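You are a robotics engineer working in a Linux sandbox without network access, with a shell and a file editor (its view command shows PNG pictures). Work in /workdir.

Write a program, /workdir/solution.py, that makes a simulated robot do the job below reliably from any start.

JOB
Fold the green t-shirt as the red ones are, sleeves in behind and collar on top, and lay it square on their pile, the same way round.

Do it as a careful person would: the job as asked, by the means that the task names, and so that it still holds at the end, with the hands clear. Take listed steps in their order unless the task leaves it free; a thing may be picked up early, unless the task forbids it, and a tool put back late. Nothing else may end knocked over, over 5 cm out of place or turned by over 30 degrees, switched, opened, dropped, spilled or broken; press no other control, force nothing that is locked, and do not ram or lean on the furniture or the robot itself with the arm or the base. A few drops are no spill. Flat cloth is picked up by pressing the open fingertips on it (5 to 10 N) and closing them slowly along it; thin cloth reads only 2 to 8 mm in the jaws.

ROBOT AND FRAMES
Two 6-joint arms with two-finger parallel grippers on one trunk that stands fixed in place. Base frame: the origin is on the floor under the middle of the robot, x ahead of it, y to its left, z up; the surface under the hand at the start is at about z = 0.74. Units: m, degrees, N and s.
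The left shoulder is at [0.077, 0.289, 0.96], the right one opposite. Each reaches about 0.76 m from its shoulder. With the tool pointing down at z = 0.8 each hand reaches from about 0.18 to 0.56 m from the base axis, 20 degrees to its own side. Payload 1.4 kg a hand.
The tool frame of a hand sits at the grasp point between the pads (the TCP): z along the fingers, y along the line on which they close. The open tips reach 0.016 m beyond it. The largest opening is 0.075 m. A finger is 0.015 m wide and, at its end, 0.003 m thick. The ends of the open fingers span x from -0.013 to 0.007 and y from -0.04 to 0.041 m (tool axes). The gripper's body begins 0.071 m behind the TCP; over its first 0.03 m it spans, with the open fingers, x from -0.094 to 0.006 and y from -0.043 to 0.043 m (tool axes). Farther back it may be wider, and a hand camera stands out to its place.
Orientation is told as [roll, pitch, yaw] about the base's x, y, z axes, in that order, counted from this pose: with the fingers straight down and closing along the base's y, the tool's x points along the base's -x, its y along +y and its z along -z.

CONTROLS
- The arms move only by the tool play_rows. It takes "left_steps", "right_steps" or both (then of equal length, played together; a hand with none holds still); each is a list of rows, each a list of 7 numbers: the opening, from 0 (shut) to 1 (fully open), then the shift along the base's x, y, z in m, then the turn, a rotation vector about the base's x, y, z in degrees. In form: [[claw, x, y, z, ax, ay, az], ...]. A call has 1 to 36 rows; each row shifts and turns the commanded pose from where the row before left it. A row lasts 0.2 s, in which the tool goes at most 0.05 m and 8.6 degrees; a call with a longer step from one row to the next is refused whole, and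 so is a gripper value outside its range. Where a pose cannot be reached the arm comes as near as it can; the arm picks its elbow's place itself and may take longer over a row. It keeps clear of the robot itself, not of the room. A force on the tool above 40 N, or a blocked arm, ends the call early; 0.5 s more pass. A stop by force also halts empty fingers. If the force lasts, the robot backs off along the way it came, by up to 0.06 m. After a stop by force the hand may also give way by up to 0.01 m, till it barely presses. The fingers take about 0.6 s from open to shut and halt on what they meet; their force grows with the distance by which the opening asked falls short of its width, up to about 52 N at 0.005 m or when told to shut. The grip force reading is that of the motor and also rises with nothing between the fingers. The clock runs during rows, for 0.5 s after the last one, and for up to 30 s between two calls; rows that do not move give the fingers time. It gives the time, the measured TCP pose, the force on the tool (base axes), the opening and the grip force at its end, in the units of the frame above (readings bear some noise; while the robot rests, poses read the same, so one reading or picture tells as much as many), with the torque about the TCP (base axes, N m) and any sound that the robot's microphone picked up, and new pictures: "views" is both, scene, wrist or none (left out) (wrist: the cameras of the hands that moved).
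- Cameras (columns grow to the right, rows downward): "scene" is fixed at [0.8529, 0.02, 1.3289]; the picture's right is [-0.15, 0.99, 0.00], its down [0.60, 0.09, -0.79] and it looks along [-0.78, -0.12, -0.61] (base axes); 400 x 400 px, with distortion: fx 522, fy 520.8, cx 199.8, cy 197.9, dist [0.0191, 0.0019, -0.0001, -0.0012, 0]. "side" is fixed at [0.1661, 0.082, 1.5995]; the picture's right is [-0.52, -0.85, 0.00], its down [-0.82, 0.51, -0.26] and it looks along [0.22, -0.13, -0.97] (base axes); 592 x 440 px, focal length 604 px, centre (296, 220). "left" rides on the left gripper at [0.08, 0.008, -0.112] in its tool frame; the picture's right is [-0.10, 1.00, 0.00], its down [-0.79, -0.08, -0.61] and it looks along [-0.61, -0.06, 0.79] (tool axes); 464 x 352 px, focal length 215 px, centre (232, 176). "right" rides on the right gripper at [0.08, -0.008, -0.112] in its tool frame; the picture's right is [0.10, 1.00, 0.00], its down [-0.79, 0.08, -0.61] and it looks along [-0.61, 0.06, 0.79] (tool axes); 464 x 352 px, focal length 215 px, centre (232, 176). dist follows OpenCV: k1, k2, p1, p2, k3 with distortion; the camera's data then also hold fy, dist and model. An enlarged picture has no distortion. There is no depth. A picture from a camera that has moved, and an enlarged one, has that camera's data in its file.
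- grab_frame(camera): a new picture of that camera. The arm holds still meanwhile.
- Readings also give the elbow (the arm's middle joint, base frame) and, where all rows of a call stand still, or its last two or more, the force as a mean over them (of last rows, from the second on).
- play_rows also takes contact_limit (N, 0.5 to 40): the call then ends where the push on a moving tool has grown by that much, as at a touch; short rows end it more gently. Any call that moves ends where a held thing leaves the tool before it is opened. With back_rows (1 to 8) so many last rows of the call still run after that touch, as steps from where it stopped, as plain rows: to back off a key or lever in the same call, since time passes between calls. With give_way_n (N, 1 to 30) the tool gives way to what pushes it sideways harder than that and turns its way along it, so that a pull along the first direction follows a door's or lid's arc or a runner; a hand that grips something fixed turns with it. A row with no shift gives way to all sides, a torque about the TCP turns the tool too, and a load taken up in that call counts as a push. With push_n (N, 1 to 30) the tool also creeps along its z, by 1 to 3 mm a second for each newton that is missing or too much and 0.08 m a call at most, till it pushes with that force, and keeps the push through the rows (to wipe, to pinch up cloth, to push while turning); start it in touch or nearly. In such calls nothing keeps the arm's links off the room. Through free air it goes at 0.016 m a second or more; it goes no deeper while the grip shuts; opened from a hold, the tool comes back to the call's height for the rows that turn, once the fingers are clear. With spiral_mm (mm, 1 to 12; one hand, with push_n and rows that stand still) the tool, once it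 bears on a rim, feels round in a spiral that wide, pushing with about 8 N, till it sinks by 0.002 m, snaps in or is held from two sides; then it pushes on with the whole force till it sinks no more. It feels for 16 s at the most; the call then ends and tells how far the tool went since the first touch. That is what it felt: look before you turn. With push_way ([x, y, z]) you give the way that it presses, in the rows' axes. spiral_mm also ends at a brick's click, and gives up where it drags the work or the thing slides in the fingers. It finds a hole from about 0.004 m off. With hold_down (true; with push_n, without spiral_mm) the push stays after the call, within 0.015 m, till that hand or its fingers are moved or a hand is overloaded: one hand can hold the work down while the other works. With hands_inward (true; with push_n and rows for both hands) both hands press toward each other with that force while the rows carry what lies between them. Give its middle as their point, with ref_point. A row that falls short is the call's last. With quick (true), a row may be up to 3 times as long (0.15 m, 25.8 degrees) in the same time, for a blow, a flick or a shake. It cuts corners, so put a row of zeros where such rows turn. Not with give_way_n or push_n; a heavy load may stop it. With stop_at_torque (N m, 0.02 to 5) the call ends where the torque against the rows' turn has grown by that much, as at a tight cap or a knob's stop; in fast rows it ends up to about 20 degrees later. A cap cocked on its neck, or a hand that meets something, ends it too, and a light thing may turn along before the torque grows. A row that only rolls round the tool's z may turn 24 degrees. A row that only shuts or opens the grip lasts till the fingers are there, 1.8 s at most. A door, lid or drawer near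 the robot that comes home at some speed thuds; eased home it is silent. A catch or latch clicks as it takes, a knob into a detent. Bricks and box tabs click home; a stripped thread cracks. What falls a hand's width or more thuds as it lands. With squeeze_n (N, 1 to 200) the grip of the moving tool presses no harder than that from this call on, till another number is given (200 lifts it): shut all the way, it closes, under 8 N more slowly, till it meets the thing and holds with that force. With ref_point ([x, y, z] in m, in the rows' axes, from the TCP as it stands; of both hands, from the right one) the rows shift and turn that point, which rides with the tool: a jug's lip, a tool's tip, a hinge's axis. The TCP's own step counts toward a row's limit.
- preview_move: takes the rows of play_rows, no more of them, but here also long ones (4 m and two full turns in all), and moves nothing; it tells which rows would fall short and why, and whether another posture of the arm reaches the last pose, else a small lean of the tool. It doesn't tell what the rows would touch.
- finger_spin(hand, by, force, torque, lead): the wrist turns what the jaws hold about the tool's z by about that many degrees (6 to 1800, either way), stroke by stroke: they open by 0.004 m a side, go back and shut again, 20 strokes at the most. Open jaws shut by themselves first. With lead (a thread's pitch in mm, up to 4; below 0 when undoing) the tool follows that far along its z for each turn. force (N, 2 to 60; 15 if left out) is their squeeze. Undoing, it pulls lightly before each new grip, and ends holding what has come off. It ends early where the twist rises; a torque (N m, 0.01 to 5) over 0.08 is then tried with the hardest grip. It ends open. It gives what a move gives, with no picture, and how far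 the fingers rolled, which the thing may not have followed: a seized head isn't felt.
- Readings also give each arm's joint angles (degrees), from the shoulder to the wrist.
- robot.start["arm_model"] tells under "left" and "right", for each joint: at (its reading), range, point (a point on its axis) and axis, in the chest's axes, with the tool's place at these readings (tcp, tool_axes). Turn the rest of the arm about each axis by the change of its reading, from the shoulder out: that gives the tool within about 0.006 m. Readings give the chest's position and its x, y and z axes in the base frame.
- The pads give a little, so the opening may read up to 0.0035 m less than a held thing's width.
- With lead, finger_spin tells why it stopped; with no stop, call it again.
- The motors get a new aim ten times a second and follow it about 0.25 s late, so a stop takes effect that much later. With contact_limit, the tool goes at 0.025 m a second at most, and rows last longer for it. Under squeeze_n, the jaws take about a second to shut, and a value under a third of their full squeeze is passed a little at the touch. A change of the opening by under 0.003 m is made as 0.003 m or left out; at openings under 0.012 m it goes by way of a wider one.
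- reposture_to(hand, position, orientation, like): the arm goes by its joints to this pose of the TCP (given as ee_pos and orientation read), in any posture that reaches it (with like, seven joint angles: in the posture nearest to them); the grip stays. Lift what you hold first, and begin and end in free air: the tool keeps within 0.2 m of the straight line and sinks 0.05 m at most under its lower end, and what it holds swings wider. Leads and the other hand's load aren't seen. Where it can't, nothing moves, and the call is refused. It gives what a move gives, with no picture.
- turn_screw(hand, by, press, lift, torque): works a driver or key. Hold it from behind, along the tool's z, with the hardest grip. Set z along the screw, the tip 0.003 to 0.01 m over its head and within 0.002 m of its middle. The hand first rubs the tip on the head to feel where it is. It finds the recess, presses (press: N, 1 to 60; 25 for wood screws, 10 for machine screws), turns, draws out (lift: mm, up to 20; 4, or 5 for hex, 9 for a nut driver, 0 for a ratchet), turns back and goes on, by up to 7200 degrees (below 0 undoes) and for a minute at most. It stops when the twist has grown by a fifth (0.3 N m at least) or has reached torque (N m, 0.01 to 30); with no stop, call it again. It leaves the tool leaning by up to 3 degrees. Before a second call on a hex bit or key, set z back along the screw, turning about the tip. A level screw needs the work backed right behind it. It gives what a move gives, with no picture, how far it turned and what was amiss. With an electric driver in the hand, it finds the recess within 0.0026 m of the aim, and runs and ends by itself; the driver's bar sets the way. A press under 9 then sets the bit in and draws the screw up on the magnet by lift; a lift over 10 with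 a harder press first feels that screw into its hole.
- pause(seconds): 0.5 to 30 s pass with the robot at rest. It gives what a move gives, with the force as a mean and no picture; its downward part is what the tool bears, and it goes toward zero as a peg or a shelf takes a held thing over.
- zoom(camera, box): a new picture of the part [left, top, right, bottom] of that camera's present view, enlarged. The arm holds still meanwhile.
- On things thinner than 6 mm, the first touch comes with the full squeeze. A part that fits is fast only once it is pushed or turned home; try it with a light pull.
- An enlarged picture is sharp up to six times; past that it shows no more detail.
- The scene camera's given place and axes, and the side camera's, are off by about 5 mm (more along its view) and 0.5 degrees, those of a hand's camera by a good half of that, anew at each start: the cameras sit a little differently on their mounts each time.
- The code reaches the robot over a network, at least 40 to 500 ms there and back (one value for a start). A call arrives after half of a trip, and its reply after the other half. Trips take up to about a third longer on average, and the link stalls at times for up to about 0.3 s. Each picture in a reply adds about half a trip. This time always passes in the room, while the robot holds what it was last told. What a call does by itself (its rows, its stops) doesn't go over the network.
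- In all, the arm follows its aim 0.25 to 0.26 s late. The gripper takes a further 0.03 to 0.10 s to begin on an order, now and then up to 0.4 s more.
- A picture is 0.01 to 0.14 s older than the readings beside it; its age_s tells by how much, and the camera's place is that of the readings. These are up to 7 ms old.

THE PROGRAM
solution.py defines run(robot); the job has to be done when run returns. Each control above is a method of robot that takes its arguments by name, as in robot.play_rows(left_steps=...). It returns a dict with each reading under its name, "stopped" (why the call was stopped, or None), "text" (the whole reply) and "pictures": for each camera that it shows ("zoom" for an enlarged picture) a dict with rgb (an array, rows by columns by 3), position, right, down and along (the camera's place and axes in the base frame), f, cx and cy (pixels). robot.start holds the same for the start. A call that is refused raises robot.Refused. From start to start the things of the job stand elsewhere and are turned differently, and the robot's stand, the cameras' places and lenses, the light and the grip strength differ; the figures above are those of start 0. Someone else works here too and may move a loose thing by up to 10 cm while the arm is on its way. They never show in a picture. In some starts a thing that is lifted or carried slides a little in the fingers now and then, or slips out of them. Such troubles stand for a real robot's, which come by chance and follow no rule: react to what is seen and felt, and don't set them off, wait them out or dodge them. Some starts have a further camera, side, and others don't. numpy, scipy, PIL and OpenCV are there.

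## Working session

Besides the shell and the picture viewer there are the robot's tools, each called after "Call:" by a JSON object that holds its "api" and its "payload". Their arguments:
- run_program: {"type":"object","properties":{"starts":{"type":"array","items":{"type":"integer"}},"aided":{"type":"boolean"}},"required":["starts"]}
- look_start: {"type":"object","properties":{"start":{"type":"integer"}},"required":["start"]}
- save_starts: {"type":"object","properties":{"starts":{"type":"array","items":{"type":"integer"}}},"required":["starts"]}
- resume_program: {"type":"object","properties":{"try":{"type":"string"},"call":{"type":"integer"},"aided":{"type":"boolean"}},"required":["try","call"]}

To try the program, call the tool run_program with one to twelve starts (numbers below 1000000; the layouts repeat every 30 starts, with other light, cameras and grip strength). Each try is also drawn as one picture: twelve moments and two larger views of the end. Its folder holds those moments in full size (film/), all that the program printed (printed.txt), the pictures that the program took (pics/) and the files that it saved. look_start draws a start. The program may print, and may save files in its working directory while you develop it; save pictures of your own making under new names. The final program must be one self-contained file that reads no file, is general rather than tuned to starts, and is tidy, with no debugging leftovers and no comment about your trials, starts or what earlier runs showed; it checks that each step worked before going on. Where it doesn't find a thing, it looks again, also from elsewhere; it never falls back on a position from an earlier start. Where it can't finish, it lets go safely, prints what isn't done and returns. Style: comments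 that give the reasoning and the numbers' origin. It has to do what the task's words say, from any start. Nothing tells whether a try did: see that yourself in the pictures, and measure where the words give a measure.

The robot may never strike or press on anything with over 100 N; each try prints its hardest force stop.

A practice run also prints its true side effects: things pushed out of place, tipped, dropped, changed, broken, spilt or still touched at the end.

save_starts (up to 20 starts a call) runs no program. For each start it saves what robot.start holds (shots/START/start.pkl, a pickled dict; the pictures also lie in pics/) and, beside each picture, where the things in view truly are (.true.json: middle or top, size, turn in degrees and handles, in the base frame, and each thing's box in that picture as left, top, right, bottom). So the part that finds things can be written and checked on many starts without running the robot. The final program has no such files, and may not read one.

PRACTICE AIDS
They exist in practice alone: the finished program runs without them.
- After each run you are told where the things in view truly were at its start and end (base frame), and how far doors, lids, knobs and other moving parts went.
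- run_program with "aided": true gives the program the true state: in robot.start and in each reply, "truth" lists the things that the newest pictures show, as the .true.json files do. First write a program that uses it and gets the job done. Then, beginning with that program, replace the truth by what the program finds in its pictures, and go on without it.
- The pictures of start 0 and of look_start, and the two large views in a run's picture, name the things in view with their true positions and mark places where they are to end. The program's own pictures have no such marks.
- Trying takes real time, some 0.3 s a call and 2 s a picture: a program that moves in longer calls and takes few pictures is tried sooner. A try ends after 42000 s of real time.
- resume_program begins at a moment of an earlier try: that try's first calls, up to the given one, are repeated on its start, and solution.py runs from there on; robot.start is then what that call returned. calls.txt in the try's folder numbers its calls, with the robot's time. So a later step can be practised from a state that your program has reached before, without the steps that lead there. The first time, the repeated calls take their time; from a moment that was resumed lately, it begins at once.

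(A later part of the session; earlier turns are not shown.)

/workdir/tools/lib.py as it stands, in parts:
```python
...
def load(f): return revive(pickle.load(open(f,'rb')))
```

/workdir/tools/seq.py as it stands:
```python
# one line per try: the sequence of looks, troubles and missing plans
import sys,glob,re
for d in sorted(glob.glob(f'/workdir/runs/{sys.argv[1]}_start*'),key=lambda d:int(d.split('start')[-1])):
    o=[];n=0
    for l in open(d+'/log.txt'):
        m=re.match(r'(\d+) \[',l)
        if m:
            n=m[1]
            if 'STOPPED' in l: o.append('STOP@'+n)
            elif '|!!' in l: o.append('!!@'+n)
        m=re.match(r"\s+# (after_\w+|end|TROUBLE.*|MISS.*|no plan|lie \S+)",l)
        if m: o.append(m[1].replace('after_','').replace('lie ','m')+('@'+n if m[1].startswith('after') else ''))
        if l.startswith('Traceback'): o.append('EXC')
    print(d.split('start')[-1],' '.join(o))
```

```bash
cd /workdir; cat tools/dev.py tools/last.py tools/rows.py tools/off.py tools/ed.py; python3 tools/seq.py 019
```

```text
# ======================= development harness (not part of the final program)
import time, pickle, os, traceback
cv2.setNumThreads(1)
np.set_printoptions(precision=3, suppress=True, linewidth=200)
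_T0 = time.time()
_N = [0]
def log(*a):
    with open('log.txt', 'a') as f: print(*a, file=f)
def _plain(v):
    if isinstance(v, dict): return {k: _plain(x) for k, x in v.items()}
    if isinstance(v, (list, tuple)): return [_plain(x) for x in v]
    if type(v).__module__ in ('numpy', 'builtins') : return v
    return {'__cls__': type(v).__name__, **{k: _plain(x) for k, x in vars(v).items() if k not in ('robot', 'xy', 'reply')}}
def trace(tag, *a, **data):
    log('   #', tag, *a)
    if data:
        with open(f'tr_{_N[0]:03d}_{tag}.pkl', 'wb') as f: pickle.dump(_plain(dict(data, truth=_TR[0], call=_N[0])), f)
_TR = [None]
class Recorder:
    def __init__(s, robot): s._r = robot; s.start = robot.start; s.Refused = robot.Refused; s._truth(robot.start)
    def _truth(s, r):
        for t in r.get('truth') or []:
            if 'green' in t['name'] and t != _TR[0]:
                _TR[0] = t; log('   T', {k: t.get(k) for k in ('own_corners', 'neck', 'lies_open', 'top_z')})
    def __getattr__(s, name):
        def call(**kw):
            r = getattr(s._r, name)(**kw); _N[0] += 1
            o = f"{_N[0]} [{r.get('time', 0):.1f}|{time.time()-_T0:.0f}] {name}"
            if name == 'play_rows':
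                for h in HANDS:
                    if h + '_steps' in kw: o += f" {h[0]}{len(kw[h+'_steps'])}:{np.array(r[h+'_ee_pos'])} F{r[h+'_ft_force']} w{r[h+'_gripper_width']}"
            for k, v in r.items():
                if k not in ('stopped', 'text', 'time', 'pictures', 'truth', 'chest position', 'chest axes', 'arm_model', 'stops so far', 'taken') and not k.startswith(('left_', 'right_')) and 'joints allow' not in k: o += f' |!! {k}: {v}'
            if r.get('stopped'): o += ' STOPPED'
            log(o); s._truth(r)
            return r
        return call

def snap(rig,tag,cams=('scene','side')):
    for c in cams:
        if c in rig.robot.start['pictures']:
            cv2.imwrite(f's_{_N[0]:03d}_{tag}_{c}.jpg',rig.robot.grab_frame(camera=c)['pictures'][c]['rgb'][...,::-1])
def variant(robot):
    p=robot.start['left_ee_pos']
    m=re.search(r'start(\d+)',os.getcwd())
    return int(m.group(1)) if m else int(round(abs(p[0])*1e4+abs(p[1])*1e4))
def guarded(f):
    def run(robot):
        try: f(Recorder(robot))
        except Exception as e:
            log(traceback.format_exc());print('EXC',repr(e)[:80])
    return run
# usage: last.py RUN width tags(comma) start... : for each start the last trace of each tag, one column per start
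exec(open('/workdir/tools/tops.py').read().split("if __name__")[0])
ims=[];names=[];starts=sys.argv[4:]
for tag in sys.argv[3].split(','):
    for s in starts:
        fs=sorted(glob.glob(f'/workdir/runs/{sys.argv[1]}_start{s}/tr_*_{tag}.pkl'))
        half={'end':(0.17,0.17),'after_half':(0.17,0.17),'after_pile':(0.17,0.17),'after_strip':(0.14,0.25)}.get(tag,(0.25,0.27))
        if fs: im=draw(fs[-1],None,half,0.0012);names.append(fs[-1].split('start')[1].replace('tr_','').replace('after_','')[:-4])
        else: im=np.zeros((int(half[0]*2/0.0012),int(half[1]*2/0.0012),3),np.uint8);names.append('')
        w=int(sys.argv[2]);im=cv2.resize(im,(w,int(w*half[0]/half[1])),interpolation=cv2.INTER_AREA)
        cv2.putText(im,names[-1],(2,12),0,0.42,(0,0,0),3);cv2.putText(im,names[-1],(2,12),0,0.42,(255,255,255),1);ims.append(im)
n=len(starts)
cv2.imwrite('/workdir/v/a.png',np.vstack([np.hstack(ims[k:k+n]) for k in range(0,len(ims),n)]))
# usage: rows.py RUN width n start... : one row of top views per start
exec(open('/workdir/tools/tops.py').read().split("if __name__")[0])
ims=[];names=[];n=int(sys.argv[3])
for s in sys.argv[4:]:
    s,_,k=s.partition(':');k=int(k or 1)
    fs=sorted(glob.glob(f'/workdir/runs/{sys.argv[1]}_start{s}/tr_*_after_*.pkl')+glob.glob(f'/workdir/runs/{sys.argv[1]}_start{s}/tr_*_end.pkl'))[k:][:n]
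    for f in fs:
        ims.append(draw(f,None,(0.27,0.29),0.002));names.append(f.split('start')[1].replace('tr_','').replace('after_','')[:-4])
    for _ in range(n-len(fs)): ims.append(np.zeros((270,290,3),np.uint8));names.append('')
sheet(ims,'/workdir/v/a.png',n,int(sys.argv[2]),names)
# offline Job from a run folder (no robot): job(folder), job.load_top(trace)
exec(open('/workdir/tools/tops.py').read().split("if __name__")[0])
class Still:
    def __init__(s):
        s.start={'pictures':{h:{'position':np.zeros(3)} for h in HANDS}}
        for h in HANDS: s.start[h+'_joint angles']=np.insert(PARKED,2,0);s.start[h+'_gripper_width']=0
def job(folder):
    d=load(glob.glob(folder+'/tr_*_room.pkl')[0])
    J=Job.__new__(Job);J.rig=rig=Rig(Still());rig.calibration.x=d['x'];rig.shift={h:rig.calibration.shift(h) for h in HANDS}
    J.table,J.pile=d['table'],d['pile']
    for k in range(4):
        normal = way(J.table.yaw + 90 * k);point = J.table.centre - normal * J.table.size[k % 2] / 2
        if min((SHOULDER[hand][:2] - point) @ normal for hand in HANDS) > 0.2: rig.walls.append((point, normal))
    J.grid=Grid((0.45, 0), (0.42, 0.75), 0.003);J.room_views=d['views'];J.lay_out()
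    return J
def load_top(J,f):
    d=load(f);J.top=TopView(d['views'],J.grid,d.get('z',TABLE+0.003));return J.top
import re
A,C,D,S,W,F=['/workdir/src/'+n+'.py' for n in ('a_arm','c_rig','d_see','d_shirt','e_work','f_job')]
def sub(f,a,b,n=1):
    s=open(f).read();assert s.count(a)>=1,(f,a);assert n!=1 or s.count(a)==1,(f,a,s.count(a));open(f,'w').write(s.replace(a,b))
def between(f,a,b,new):
    s=open(f).read();i=s.index(a);j=s.index(b,i) if b else len(s);open(f,'w').write(s[:i]+new+s[j:])
0 start@56 m0.27 spread@77 m0.67 hem@88 m1.31 side@100 m1.08 over@111 m0.82 strip@124 half@137 pile@153 nudge@162 nudge@171
1 start@59 m0.3 spread@80 m0.64 hem@91 m1.42 no plan no plan hem@101 m1.11 side@113 m1.24 over@124 m0.82 strip@137 no plan half@150 m0.35 spread@170 m0.42
2 start@60 m0.3 spread@81 m0.53 hem@92 m0.66 hem@102 m0.62 no plan spread@124 m0.59 no plan no plan spread@148 m0.82 side@162 m0.54 no plan no plan MISS the fingers missed the cloth side@172 m0.65 side@187 m0.87 over@199 m0.9 strip@212 no plan no plan no plan no plan m0.44
3 start@56 m0.28 spread@77 m0.51 side@88 m0.75 side@98 m0.99 no plan side@108 m0.97 no plan STOP@112 side@120 m0.96 no plan side@131 m0.79 EXC
4 start@56 m0.27 spread@78 m0.48 side@90 m0.85 side@101 m0.79 over@113 m0.85 strip@126 half@139 pile@155 nudge@164 nudge@173 nudge@182
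5 start@56 m0.28 spread@76 m0.56 hem@90 m0.84 side@100 m1.0 over@112 m0.87 strip@125 half@138 pile@152
8 start@56 m0.28 spread@76 m0.61 hem@87 m1.25 side@98 m1.23 over@110 m0.85 strip@123 half@136 pile@152 nudge@161 nudge@170 nudge@179
9 start@56 m0.27 STOP@61 TROUBLE an arm was held up on its way spread@71 m0.25 spread@92 m0.3 spread@112 m0.64 no plan hem@122 m0.57 hem@132 m0.74 no plan side@142 m0.64 side@153 m0.64 side@163 m0.71 EXC
12 start@56 m0.3 spread@81 m0.58 hem@92 m0.61 side@103 m0.93 over@115 m0.87 strip@128 no plan no plan half@141 m0.35 spread@165 m0.4 hem@175 m0.46 no plan MISS the cloth isn't where it was seen hem@189 m0.35
13 start@56 m0.28 spread@80 m0.61 hem@91 m0.89 side@105 m0.91 over@116 m0.85 strip@129 half@142 pile@158 nudge@167 nudge@176 nudge@185
17 start@60 m0.28 spread@80 m0.58 hem@91 m0.93 side@105 m1.12 over@116 m0.84 strip@131 half@144 pile@158 nudge@165 nudge@172 nudge@179
27 start@62 m0.27 spread@82 m0.56 hem@93 m1.1 side@104 m1.24 over@116 m0.89 strip@131 MISS the fingers missed the cloth strip@139 half@152 m0.32 spread@172 m0.41 spread@193 m0.4
```

```bash
cd /workdir; python3 tools/last.py 019 300 after_strip,after_half,after_pile,after_nudge 0 4 5 8 13 17; ls runs/019_start8
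```

```text
calls.txt
film
film.png
log.txt
pics
printed.txt
s_115_fold_scene.jpg
s_116_fold_side.jpg
s_117_fold_left.jpg
s_118_fold_right.jpg
s_128_fold_scene.jpg
s_129_fold_side.jpg
s_130_fold_left.jpg
s_131_fold_right.jpg
s_145_tow_side.jpg
s_146_tow_right.jpg
s_180_end_side.jpg
s_181_end_right.jpg
solution.py
tr_049_room.pkl
tr_056_after_start.pkl
tr_058_hover.pkl
tr_065_trail.pkl
tr_067_hover.pkl
tr_076_after_spread.pkl
tr_079_hover.pkl
tr_087_after_hem.pkl
tr_090_hover.pkl
tr_098_after_side.pkl
tr_101_hover.pkl
tr_110_after_over.pkl
tr_113_hover.pkl
tr_123_after_strip.pkl
tr_126_hover.pkl
tr_136_after_half.pkl
tr_140_pile.pkl
tr_142_hover.pkl
tr_152_after_pile.pkl
tr_152_pile.pkl
tr_154_hover.pkl
tr_161_after_nudge.pkl
tr_161_pile.pkl
tr_163_hover.pkl
tr_170_after_nudge.pkl
tr_170_pile.pkl
tr_172_hover.pkl
tr_179_after_nudge.pkl
tr_179_pile.pkl
```

View /workdir/v/a.png

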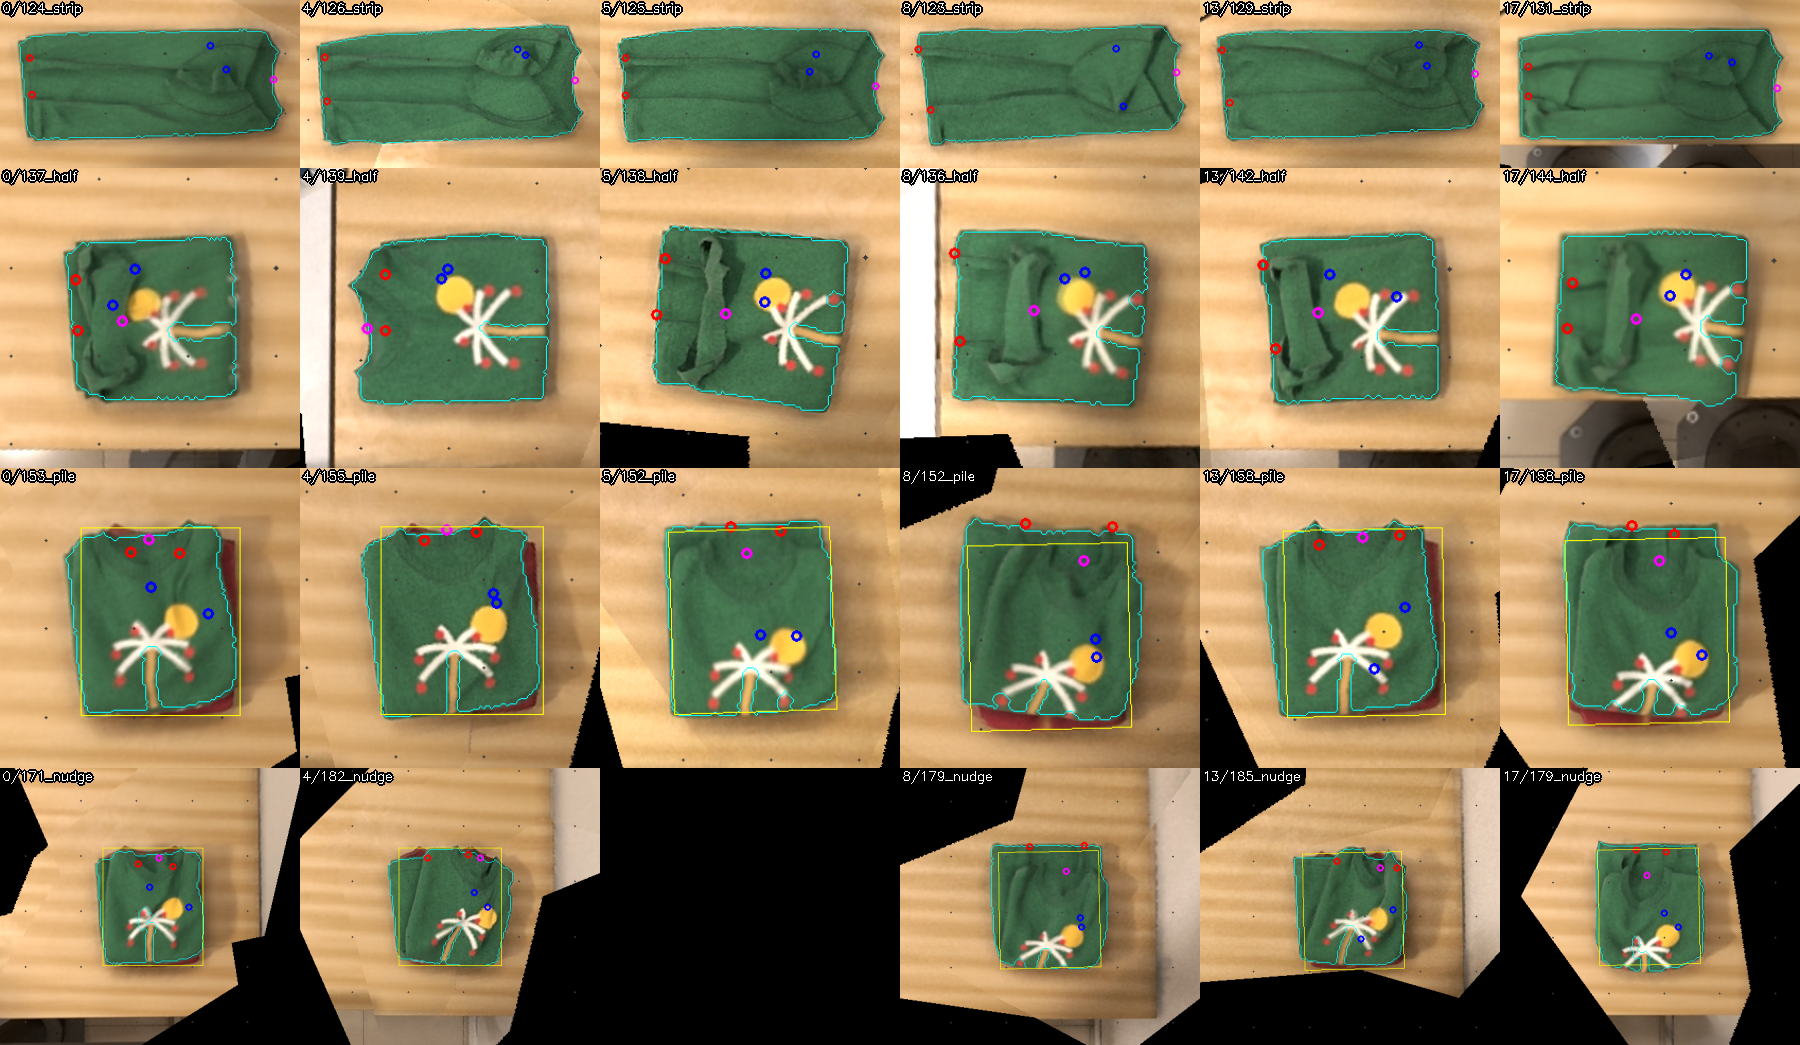

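```bash
cd /workdir; cat > /tmp/q.py <<'E'
exec(open('/workdir/tools/off.py').read())
for s in (0,4,5,8,13,17,1,12,27):
    for f in sorted(glob.glob(f'/workdir/runs/019_start{s}/tr_*_after_[hpn][aiu]*.pkl')):
        d=load(f)
        g=[t for t in [d['truth']] if t]
        print(s,f[-22:],{k:v for k,v in d['truth'].items() if k not in('box','boxes','name','own_corners')})
E
python3 /tmp/q.py | cut -c1-330; grep -h "box\|lies" runs/019_start{0,4,5,8,13,17}/log.txt | grep -v " T " | cut -c1-120; cat shots/0/pics/*scene.true.json | head -c 1500
```

```text
0 /tr_137_after_half.pkl {'centre': [0.343, 0.142, 0.754], 'corners': [[0.264, 0.233, 0.742], [0.257, 0.049, 0.753], [0.433, 0.05, 0.757], [0.425, 0.247, 0.742]], 'top_z': 0.792, 'lies_open': 0.25, 'neck': [0.34, 0.174, 0.776]}
0 /tr_153_after_pile.pkl {'centre': [0.402, -0.421, 0.794], 'corners': [[0.301, -0.344, 0.795], [0.322, -0.507, 0.791], [0.507, -0.5, 0.794], [0.484, -0.32, 0.779]], 'top_z': 0.819, 'lies_open': 0.25, 'neck': [0.501, -0.417, 0.788]}
0 tr_162_after_nudge.pkl {'centre': [0.401, -0.427, 0.794], 'corners': [[0.303, -0.345, 0.797], [0.319, -0.51, 0.789], [0.502, -0.504, 0.807], [0.494, -0.329, 0.781]], 'top_z': 0.819, 'lies_open': 0.26, 'neck': [0.498, -0.434, 0.788]}
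0 tr_171_after_nudge.pkl {'centre': [0.4, -0.429, 0.794], 'corners': [[0.304, -0.345, 0.798], [0.316, -0.51, 0.788], [0.498, -0.515, 0.803], [0.495, -0.331, 0.783]], 'top_z': 0.82, 'lies_open': 0.26, 'neck': [0.497, -0.441, 0.788]}
4 /tr_139_after_half.pkl {'centre': [0.348, 0.084, 0.754], 'corners': [[0.254, 0.191, 0.761], [0.258, -0.009, 0.766], [0.443, -0.011, 0.752], [0.435, 0.176, 0.749]], 'top_z': 0.786, 'lies_open': 0.28, 'neck': [0.336, 0.192, 0.746]}
4 /tr_155_after_pile.pkl {'centre': [0.352, -0.666, 0.793], 'corners': [[0.25, -0.59, 0.797], [0.273, -0.757, 0.783], [0.453, -0.747, 0.807], [0.444, -0.569, 0.776]], 'top_z': 0.815, 'lies_open': 0.26, 'neck': [0.456, -0.658, 0.794]}
4 tr_164_after_nudge.pkl {'centre': [0.353, -0.671, 0.793], 'corners': [[0.254, -0.587, 0.792], [0.273, -0.758, 0.783], [0.453, -0.759, 0.799], [0.444, -0.568, 0.777]], 'top_z': 0.816, 'lies_open': 0.27, 'neck': [0.457, -0.679, 0.801]}
4 tr_173_after_nudge.pkl {'centre': [0.354, -0.68, 0.795], 'corners': [[0.265, -0.592, 0.81], [0.278, -0.766, 0.799], [0.437, -0.777, 0.794], [0.444, -0.569, 0.776]], 'top_z': 0.827, 'lies_open': 0.27, 'neck': [0.446, -0.724, 0.806]}
4 tr_182_after_nudge.pkl {'centre': [0.349, -0.682, 0.794], 'corners': [[0.255, -0.753, 0.796], [0.423, -0.794, 0.784], [0.444, -0.571, 0.778], [0.265, -0.588, 0.809]], 'top_z': 0.826, 'lies_open': 0.29, 'neck': [0.443, -0.73, 0.804]}
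5 /tr_138_after_half.pkl {'centre': [0.336, 0.119, 0.753], 'corners': [[0.228, 0.049, 0.756], [0.42, 0.026, 0.768], [0.434, 0.232, 0.745], [0.259, 0.238, 0.743]], 'top_z': 0.801, 'lies_open': 0.27, 'neck': [0.336, 0.158, 0.765]}
5 /tr_152_after_pile.pkl {'centre': [0.343, -0.578, 0.792], 'corners': [[0.25, -0.485, 0.795], [0.268, -0.672, 0.792], [0.469, -0.66, 0.785], [0.462, -0.48, 0.788]], 'top_z': 0.815, 'lies_open': 0.28, 'neck': [0.435, -0.572, 0.787]}
8 /tr_136_after_half.pkl {'centre': [0.343, 0.092, 0.754], 'corners': [[0.241, 0.015, 0.759], [0.427, 0.002, 0.763], [0.443, 0.208, 0.752], [0.253, 0.215, 0.747]], 'top_z': 0.801, 'lies_open': 0.28, 'neck': [0.349, 0.124, 0.775]}
8 /tr_152_after_pile.pkl {'centre': [0.41, -0.683, 0.792], 'corners': [[0.315, -0.757, 0.789], [0.525, -0.779, 0.784], [0.545, -0.589, 0.774], [0.331, -0.582, 0.799]], 'top_z': 0.818, 'lies_open': 0.3, 'neck': [0.491, -0.716, 0.787]}
8 tr_161_after_nudge.pkl {'centre': [0.401, -0.677, 0.792], 'corners': [[0.32, -0.585, 0.799], [0.313, -0.759, 0.79], [0.526, -0.767, 0.794], [0.531, -0.576, 0.777]], 'top_z': 0.819, 'lies_open': 0.3, 'neck': [0.485, -0.699, 0.787]}
8 tr_170_after_nudge.pkl {'centre': [0.394, -0.685, 0.793], 'corners': [[0.315, -0.59, 0.8], [0.308, -0.765, 0.795], [0.522, -0.771, 0.786], [0.528, -0.58, 0.787]], 'top_z': 0.82, 'lies_open': 0.31, 'neck': [0.473, -0.714, 0.787]}
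8 tr_179_after_nudge.pkl {'centre': [0.393, -0.683, 0.792], 'corners': [[0.314, -0.59, 0.799], [0.308, -0.765, 0.795], [0.522, -0.77, 0.787], [0.525, -0.578, 0.787]], 'top_z': 0.819, 'lies_open': 0.31, 'neck': [0.474, -0.708, 0.787]}
13 /tr_142_after_half.pkl {'centre': [0.345, 0.106, 0.754], 'corners': [[0.251, 0.199, 0.751], [0.261, 0.011, 0.748], [0.437, 0.016, 0.748], [0.431, 0.214, 0.753]], 'top_z': 0.796, 'lies_open': 0.26, 'neck': [0.351, 0.149, 0.772]}
13 /tr_158_after_pile.pkl {'centre': [0.401, -0.571, 0.793], 'corners': [[0.303, -0.484, 0.791], [0.325, -0.656, 0.783], [0.515, -0.649, 0.793], [0.498, -0.462, 0.774]], 'top_z': 0.821, 'lies_open': 0.27, 'neck': [0.507, -0.577, 0.789]}
13 tr_167_after_nudge.pkl {'centre': [0.402, -0.578, 0.794], 'corners': [[0.311, -0.484, 0.8], [0.326, -0.659, 0.782], [0.508, -0.66, 0.796], [0.499, -0.463, 0.772]], 'top_z': 0.822, 'lies_open': 0.27, 'neck': [0.502, -0.599, 0.788]}
13 tr_176_after_nudge.pkl {'centre': [0.403, -0.584, 0.795], 'corners': [[0.319, -0.485, 0.805], [0.326, -0.661, 0.796], [0.495, -0.666, 0.795], [0.503, -0.467, 0.78]], 'top_z': 0.83, 'lies_open': 0.27, 'neck': [0.498, -0.618, 0.788]}
13 tr_185_after_nudge.pkl {'centre': [0.401, -0.589, 0.796], 'corners': [[0.32, -0.488, 0.795], [0.318, -0.657, 0.807], [0.484, -0.676, 0.79], [0.507, -0.474, 0.787]], 'top_z': 0.835, 'lies_open': 0.27, 'neck': [0.488, -0.628, 0.799]}
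17 /tr_144_after_half.pkl {'centre': [0.34, 0.118, 0.755], 'corners': [[0.246, 0.04, 0.756], [0.424, 0.024, 0.764], [0.438, 0.237, 0.744], [0.261, 0.247, 0.743]], 'top_z': 0.805, 'lies_open': 0.28, 'neck': [0.334, 0.155, 0.775]}
17 /tr_158_after_pile.pkl {'centre': [0.451, -0.584, 0.795], 'corners': [[0.365, -0.662, 0.783], [0.581, -0.662, 0.786], [0.588, -0.493, 0.775], [0.37, -0.499, 0.796]], 'top_z': 0.822, 'lies_open': 0.28, 'neck': [0.536, -0.586, 0.787]}
17 tr_165_after_nudge.pkl {'centre': [0.445, -0.579, 0.793], 'corners': [[0.363, -0.496, 0.809], [0.364, -0.662, 0.783], [0.581, -0.662, 0.786], [0.586, -0.488, 0.777]], 'top_z': 0.82, 'lies_open': 0.29, 'neck': [0.527, -0.57, 0.787]}
17 tr_172_after_nudge.pkl {'centre': [0.44, -0.583, 0.793], 'corners': [[0.361, -0.661, 0.797], [0.572, -0.67, 0.787], [0.585, -0.495, 0.782], [0.361, -0.496, 0.809]], 'top_z': 0.822, 'lies_open': 0.3, 'neck': [0.521, -0.58, 0.787]}
17 tr_179_after_nudge.pkl {'centre': [0.434, -0.579, 0.793], 'corners': [[0.363, -0.488, 0.809], [0.36, -0.662, 0.796], [0.571, -0.665, 0.789], [0.578, -0.487, 0.789]], 'top_z': 0.822, 'lies_open': 0.3, 'neck': [0.513, -0.569, 0.787]}
1 /tr_150_after_half.pkl {'centre': [0.343, 0.112, 0.754], 'corners': [[0.239, 0.036, 0.758], [0.429, 0.023, 0.751], [0.434, 0.234, 0.742], [0.259, 0.233, 0.748]], 'top_z': 0.8, 'lies_open': 0.28, 'neck': [0.33, 0.14, 0.769]}
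12 /tr_141_after_half.pkl {'centre': [0.345, 0.139, 0.754], 'corners': [[0.248, 0.229, 0.753], [0.255, 0.042, 0.759], [0.432, 0.048, 0.756], [0.426, 0.24, 0.745]], 'top_z': 0.8, 'lies_open': 0.25, 'neck': [0.343, 0.181, 0.772]}
27 /tr_152_after_half.pkl {'centre': [0.349, 0.011, 0.756], 'corners': [[0.261, 0.12, 0.748], [0.255, -0.065, 0.748], [0.427, -0.066, 0.762], [0.425, 0.129, 0.748]], 'top_z': 0.809, 'lies_open': 0.25, 'neck': [0.357, 0.06, 0.769]}
   # box [0.349 0.027] -87.8 [0.417 0.172] out 0.01 in 0.01
   # box [0.341 0.139] 92.8 [0.183 0.176] out 0.004 in 0.074
   # box [ 0.409 -0.419] 7.6 [0.194 0.171] out 0.007 in 0.068
   # lies [0.004 0.011] 7.6 [0.199 0.171] 0.025
   # box [ 0.408 -0.423] 5.6 [0.193 0.174] out 0.008 in 0.068
   # lies [0.003 0.008] 5.6 [0.2   0.174] 0.018
   # box [ 0.407 -0.425] 90.8 [0.176 0.193] out 0.008 in 0.085
   # lies [-0.001  0.008] 90.8 [0.182 0.193] 0.197
   # box [ 0.357 -0.033] -86.4 [0.422 0.179] out 0.01 in 0.009
   # box [0.345 0.093] 90.6 [0.207 0.182] out 0.011 in 0.074
   # box [ 0.354 -0.664] 7.2 [0.203 0.18 ] out 0.008 in 0.067
   # lies [0.002 0.012] 7.2 [0.208 0.18 ] 0.026
   # box [ 0.355 -0.666] 11.2 [0.197 0.183] out 0.018 in 0.068
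   # lies [0.006 0.011] 11.2 [0.209 0.183] 0.033
   # box [ 0.356 -0.674] 8.7 [0.194 0.202] out 0.011 in 0.018
   # lies [0.007 0.002] 8.7 [0.204 0.202] 0.024
   # box [ 0.35  -0.674] 90.6 [0.195 0.194] out 0.016 in 0.071
   # lies [-0.004  0.007] 90.6 [0.205 0.194] 0.207
   # box [ 0.348 -0.005] -88.6 [0.421 0.18 ] out 0.01 in 0.011
   # box [0.334 0.131] 82.8 [0.205 0.181] out 0.007 in 0.055
   # box [ 0.36  -0.576] 2.1 [0.212 0.183] out 0.004 in 0.05
   # lies [0.002 0.002] -0.0 [0.214 0.183] 0.003
   # box [ 0.352 -0.033] -87.2 [0.418 0.176] out 0.01 in 0.012
   # box [0.339 0.107] 86.3 [0.208 0.183] out 0.006 in 0.048
   # box [ 0.422 -0.676] -2.0 [0.206 0.192] out 0.009 in 0.035
   # lies [0.02  0.001] -3.2 [0.212 0.192] 0.026
   # box [ 0.416 -0.672] 1.4 [0.213 0.196] out 0.006 in 0.037
   # lies [0.014 0.006] 0.3 [0.217 0.196] 0.014
   # box [ 0.412 -0.676] -0.1 [0.218 0.199] out 0.008 in 0.034
   # lies [0.007 0.001] -1.2 [0.219 0.199] 0.01
   # box [ 0.411 -0.675] 1.2 [0.219 0.198] out 0.008 in 0.033
   # lies [0.007 0.002] -0.0 [0.22  0.198] 0.007
   # box [ 0.346 -0.004] -87.7 [0.419 0.17 ] out 0.008 in 0.013
   # box [0.345 0.109] 92.3 [0.187 0.182] out 0.007 in 0.067
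   # box [ 0.412 -0.563] 6.3 [0.199 0.181] out 0.012 in 0.062
   # lies [0.006 0.016] 5.1 [0.208 0.181] 0.026
   # box [ 0.412 -0.567] 6.5 [0.196 0.185] out 0.014 in 0.066
   # lies [0.008 0.012] 5.3 [0.207 0.185] 0.022
   # box [ 0.414 -0.571] 8.4 [0.197 0.185] out 0.012 in 0.068
   # lies [0.009 0.008] 7.2 [0.208 0.185] 0.022
   # box [ 0.413 -0.573] 5.1 [0.196 0.187] out 0.01 in 0.067
   # lies [0.008 0.006] 3.9 [0.205 0.187] 0.015
   # box [ 0.344 -0.006] -89.0 [0.423 0.177] out 0.009 in 0.009
   # box [0.34  0.139] 86.4 [0.206 0.179] out 0.009 in 0.045
   # box [ 0.471 -0.578] 0.4 [0.202 0.186] out 0.008 in 0.03
   # lies [ 0.016 -0.006] -0.8 [0.206 0.186] 0.018
   # box [ 0.466 -0.574] 2.4 [0.209 0.187] out 0.009 in 0.027
   # lies [ 0.014 -0.001] 1.2 [0.215 0.187] 0.016
   # box [ 0.462 -0.576] -2.3 [0.213 0.19 ] out 0.009 in 0.027
   # lies [ 0.008 -0.004] -3.5 [0.216 0.19 ] 0.014
   # box [ 0.458 -0.573] 0.9 [0.217 0.186] out 0.009 in 0.053
   # lies [ 0.003 -0.001] -0.3 [0.219 0.186] 0.004
{"time_s": 0.0, "things": [{"name": "green t-shirt", "centre": [0.445, 0.033, 0.767], "corners": [[0.327, 0.019, 0.742], [0.502, -0.09, 0.758], [0.547, 0.026, 0.746], [0.416, 0.17, 0.742]], "top_z": 0.816, "own_corners": [[0.434, 0.119, 0.742], [0.435, 0.077, 0.742], [0.497, -0.016, 0.741], [0.393, 0.094, 0.751]], "lies_open": 0.24, "neck": [0.438, 0.127, 0.743], "box": [153, 292, 363, 403]}, {"name": "folded red t-shirt", "centre": [0.41, -0.431, 0.771], "size": [0.189, 0.229, 0.021], "yaw": -89.0, "tilt": 0, "foot_top_z": [0.761, 0.782], "box": [-6, 239, 13, 279]}, {"name": "folded red t-shirt", "centre": [0.42, -0.427, 0.75], "size": [0.189, 0.229, 0.021], "yaw": -91.0, "tilt": 0, "foot_top_z": [0.738, 0.762], "box": [-6, 255, 19, 304]}]}
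```

```bash
cd /workdir; cat exp/e11.py; grep -n "def fold_in_half" -A16 old/src_018/f_job.py; grep -n "def fold(" -A24 old/src_018/f_job.py; ls runs/018_start{15,24,1,9,5,8,13}/s_*fold* | wc -l; ls runs/019_start{0,4,5,8,13,17}/s_*fold*scene*; cat tools/sheet.py
```

```text
TOW = {  # start: hitch (inset, along, opening), across, straight, lift
    0: ((0.022, 1, 0.6), 90, 0.24, 0.015), 3: ((0.022, 1, 0.6), 90, 0.24, 0.04), 12: ((0.022, 1, 0.6), 90, 0.08, 0.015),
    15: ((0.022, 1, 0.6), 90, 0.08, 0.04), 21: ((0.022, 1, 0.6), 90, 0.16, 0.025), 24: ((0.025, 0, 0.7), 90, 0.24, 0.05),
    1: ((0.025, 0.5, 0.7), 90, 0.2, 0.03), 9: ((0.03, 1, 0.6), 0, 0.16, 0.025), 5: ((0.022, 1, 0.6), 90, 0.24, 0.025),
    4: ((0.03, 1, 0.7), 90, 0.16, 0.025), 8: ((0.022, 1, 0.6), 90, 0.0, 0.025), 13: ((0.022, 1, 0.6), 90, 0.24, 0.065)}
@guarded
def run(robot):
    V=variant(robot);K=list(TOW).index(V) if V in TOW else 0
    hitch,across,straight,lift=TOW.get(V,TOW[0])
    OPT.update(lead=(0.065,0.025)[K%2],hem=((0.016,0.55),(0.012,0.45))[K//2%2],slack={'left':0.025,'right':0.045},
               neck=(0.015,0.026)[K//4%2],rise=(0.6,0.8,0.7)[K%3],over=0.0,hitch=hitch,across=across,straight=straight,lift=lift,film=1)
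    J=Job(robot);trace('variant',OPT)
    for n in range(14):
        if len(J.history)>=9 and J.history[-1] not in ('over','strip','half','pile'): break
        try:
            if J.advance(): return
        except Miss as t: trace('MISS',t)
        except Trouble as t:
            trace('TROUBLE',t);snap(J.rig,'trouble');J.stand_back()
281:    def fold_in_half(self, strip):
282-        """Folds the collar's end over to the hem by its two corners. They are only 15 cm
283-        apart, so each hand leans toward its own side and the two pass each other."""
284-        rim = strip.local(self.top.rim)
285-        end = rim[np.abs(rim[:, 0] - strip.size[0] / 2 + 0.05) < 0.02, 1]
286-        apart = max(0.14, np.ptp(end) - 0.026 - 0.008 * min(self.misses, 2))
287-        corners = [np.array([rim[np.abs(rim[:, 1] - v + 0.004 * np.sign(v)) < 0.006, 0].max(initial=0) - OPT["neck"], v])
288-                   for v in (end.min() + end.max()) / 2 + np.array([-apart, apart]) / 2]
289-        for pair, tilt in itertools.product((corners, corners[::-1]), (30, 36)):
290-            grips = {hand: Grip(strip.world(corner), strip.yaw + 90 - 90 * SIDE[hand], 15, opening=0.45, tilt=tilt) for hand, corner in zip(HANDS, pair)}
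291-            ends = {hand: strip.world(corner * [-1, 1] + [OPT["over"], 0]) for hand, corner in zip(HANDS, pair)}
292-            if self.fold(grips, ends, OPT["rise"], 0.025, 0):
293-                return True
294-        return False
295-
296-    def look_at_pile(self):
297-        views = self.views_of(area(Box(self.pile.centre, self.pile.yaw, self.pile.size + 0.06)), ["right"])
207:    def fold(self, grips, ends, rise, z, lean):
208-        """Carries the pinched edge over an arc to `ends` and lets it go there."""
209-        chords = {hand: ends[hand] - grip.xy for hand, grip in grips.items()}
210-        travel = unit(sum(chords.values()))
211-
212-        def arcs(starts):
213-            return {hand: [(at(starts[hand].xy + chord * (1 - math.cos(a)) / 2, TABLE + z * min(1, a) + rise * norm(chord) / 2 * math.sin(a)), 0,
214-                            grips[hand].tilt * way(grips[hand].yaw) - travel * lean * max(0, a / math.pi * 1.5 - 0.5))
215-                           for a in np.radians([30, 60, 90, 120, 150, 180])]
216-                    for hand, chord in chords.items()}
217-        spots = self.plan(grips, arcs(grips))
218-        if not spots:
219-            trace("no plan", {h: g.xy for h, g in grips.items()})
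220-            return False
221-        self.pinch(spots)
222-        stations = arcs(spots)
223-        if any(q is None for hand, spot in spots.items() for q in self.route(spot, stations[hand])):
224-            stations = arcs(grips)
225-        if OPT.get("film") and z > 0.015:
226-            self.carry(spots, {h: s[:3] for h, s in stations.items()}, 0.14)
227-            snap(self.rig, "foldmid")
228-            self.carry(spots, {h: s[3:] for h, s in stations.items()}, 0.14)
229-        else:
230-            self.carry(spots, stations, 0.14)
231-        trace("folded", {h: (self.rig.tip(h), ends[h], float(self.rig.width(h))) for h in spots})
56
runs/019_start0/s_116_fold_scene.jpg
runs/019_start0/s_129_fold_scene.jpg
runs/019_start13/s_121_fold_scene.jpg
runs/019_start13/s_134_fold_scene.jpg
runs/019_start17/s_123_fold_scene.jpg
runs/019_start17/s_136_fold_scene.jpg
runs/019_start4/s_118_fold_scene.jpg
runs/019_start4/s_131_fold_scene.jpg
runs/019_start5/s_117_fold_scene.jpg
runs/019_start5/s_130_fold_scene.jpg
runs/019_start8/s_115_fold_scene.jpg
runs/019_start8/s_128_fold_scene.jpg
import sys,cv2,numpy as np
def sheet(files,out,cols,w,labels=None):
    ims=[]
    for i,f in enumerate(files):
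        im=cv2.imread(f) if isinstance(f,str) else f
        h=int(round(im.shape[0]*w/im.shape[1]))
        im=cv2.resize(im,(w,h),interpolation=cv2.INTER_AREA if w<im.shape[1] else cv2.INTER_CUBIC)
        if labels is not None:
            cv2.putText(im,str(labels[i]),(3,14),0,0.45,(0,0,0),3);cv2.putText(im,str(labels[i]),(3,14),0,0.45,(255,255,255),1)
        ims.append(im)
    H=max(i.shape[0] for i in ims)
    rows=(len(ims)+cols-1)//cols
    S=np.zeros((rows*H,cols*w,3),np.uint8)
    for i,im in enumerate(ims):
        S[(i//cols)*H:(i//cols)*H+im.shape[0],(i%cols)*w:(i%cols+1)*w]=im
    cv2.imwrite(out,S)
if __name__=='__main__':
    out,cols,w=sys.argv[1],int(sys.argv[2]),int(sys.argv[3])
    fs=sys.argv[4:]
    sheet(fs,out,cols,w,[ '/'.join(f.split('/')[-3::2]) if len(f.split('/'))>2 else f for f in fs])
```

```bash
cd /workdir; fs=""; for s in 018_start15 018_start24 018_start5 018_start8 019_start0 019_start4 019_start5 019_start8 019_start13 019_start17; do fs="$fs $(ls runs/$s/s_*_fold_scene.jpg | tail -1)"; done; python3 tools/sheet.py v/a.png 5 380 $fs; fs=""; for s in 018_start15 018_start24 018_start5 019_start0 019_start4 019_start5; do fs="$fs $(ls runs/$s/s_*_fold_left.jpg | tail -1) $(ls runs/$s/s_*_fold_right.jpg | tail -1)"; done; python3 tools/sheet.py v/b.png 4 440 $fs; grep -h folded runs/018_start{15,24,5,8}/log.txt runs/019_start{0,4,5,8,13,17}/log.txt | sed 's/array//g' | cut -c1-220
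```

```text
   # folded {'left': (([0.465, 0.195, 0.751]), ([0.469, 0.198]), 0.0021), 'right': (([ 0.409, -0.102,  0.754]), ([ 0.401, -0.108]), 0.0028)}
   # folded {'left': (([0.449, 0.171, 0.769]), ([0.446, 0.178]), 0.0028), 'right': (([0.295, 0.201, 0.767]), ([0.293, 0.209]), 0.0018)}
   # folded {'left': (([0.456, 0.185, 0.749]), ([0.458, 0.19 ]), 0.006), 'right': (([ 0.385, -0.125,  0.755]), ([ 0.376, -0.125]), 0.0032)}
   # folded {'left': (([0.431, 0.157, 0.767]), ([0.433, 0.169]), 0.0039), 'right': (([0.291, 0.182, 0.77 ]), ([0.285, 0.184]), 0.0039)}
   # folded {'left': (([0.446, 0.197, 0.748]), ([0.45 , 0.198]), 0.002), 'right': (([ 0.394, -0.107,  0.753]), ([ 0.386, -0.109]), 0.0035)}
   # folded {'left': (([0.275, 0.182, 0.769]), ([0.268, 0.193]), 0.0029), 'right': (([0.407, 0.177, 0.769]), ([0.417, 0.181]), 0.0023)}
   # folded {'left': (([0.424, 0.111, 0.752]), ([0.422, 0.109]), 0.0025), 'right': (([ 0.381, -0.146,  0.755]), ([ 0.375, -0.15 ]), 0.0034)}
   # folded {'left': (([0.289, 0.14 , 0.77 ]), ([0.28 , 0.151]), 0.0034), 'right': (([0.418, 0.149, 0.768]), ([0.423, 0.148]), 0.0022)}
   # folded {'left': (([0.398, 0.219, 0.753]), ([0.398, 0.221]), 0.004), 'right': (([ 0.37 , -0.091,  0.756]), ([ 0.363, -0.096]), 0.0029)}
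   # folded {'left': (([0.277, 0.169, 0.769]), ([0.27 , 0.182]), 0.0035), 'right': (([0.411, 0.181, 0.768]), ([0.414, 0.18 ]), 0.0027)}
   # folded {'left': (([0.409, 0.159, 0.767]), ([0.409, 0.162]), 0.0038), 'right': (([ 0.396, -0.153,  0.765]), ([ 0.389, -0.156]), 0.0042)}
   # folded {'left': (([0.269, 0.115, 0.768]), ([0.265, 0.118]), 0.0028), 'right': (([0.421, 0.129, 0.765]), ([0.424, 0.129]), 0.0016)}
   # folded {'left': (([0.411, 0.188, 0.753]), ([0.411, 0.194]), 0.0038), 'right': (([ 0.375, -0.099,  0.761]), ([ 0.358, -0.104]), 0.0038)}
   # folded {'left': (([0.27 , 0.146, 0.769]), ([0.262, 0.15 ]), 0.0032), 'right': (([0.414, 0.147, 0.765]), ([0.419, 0.15 ]), 0.0023)}
   # folded {'left': (([0.423, 0.168, 0.767]), ([0.421, 0.17 ]), 0.0031), 'right': (([ 0.371, -0.141,  0.765]), ([ 0.363, -0.144]), 0.0031)}
   # folded {'left': (([0.277, 0.113, 0.768]), ([0.27 , 0.122]), 0.0031), 'right': (([0.414, 0.117, 0.766]), ([0.421, 0.121]), 0.0022)}
   # folded {'left': (([0.41 , 0.192, 0.75 ]), ([0.409, 0.193]), 0.0034), 'right': (([ 0.378, -0.109,  0.755]), ([ 0.368, -0.11 ]), 0.0025)}
   # folded {'left': (([0.281, 0.143, 0.767]), ([0.269, 0.149]), 0.0034), 'right': (([0.407, 0.155, 0.771]), ([0.409, 0.154]), 0.0021)}
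   # folded {'left': (([0.4  , 0.183, 0.752]), ([0.398, 0.185]), 0.0036), 'right': (([ 0.38 , -0.117,  0.754]), ([ 0.363, -0.123]), 0.0029)}
   # folded {'left': (([0.273, 0.148, 0.771]), ([0.264, 0.155]), 0.0025), 'right': (([0.409, 0.141, 0.768]), ([0.416, 0.149]), 0.0047)}
```

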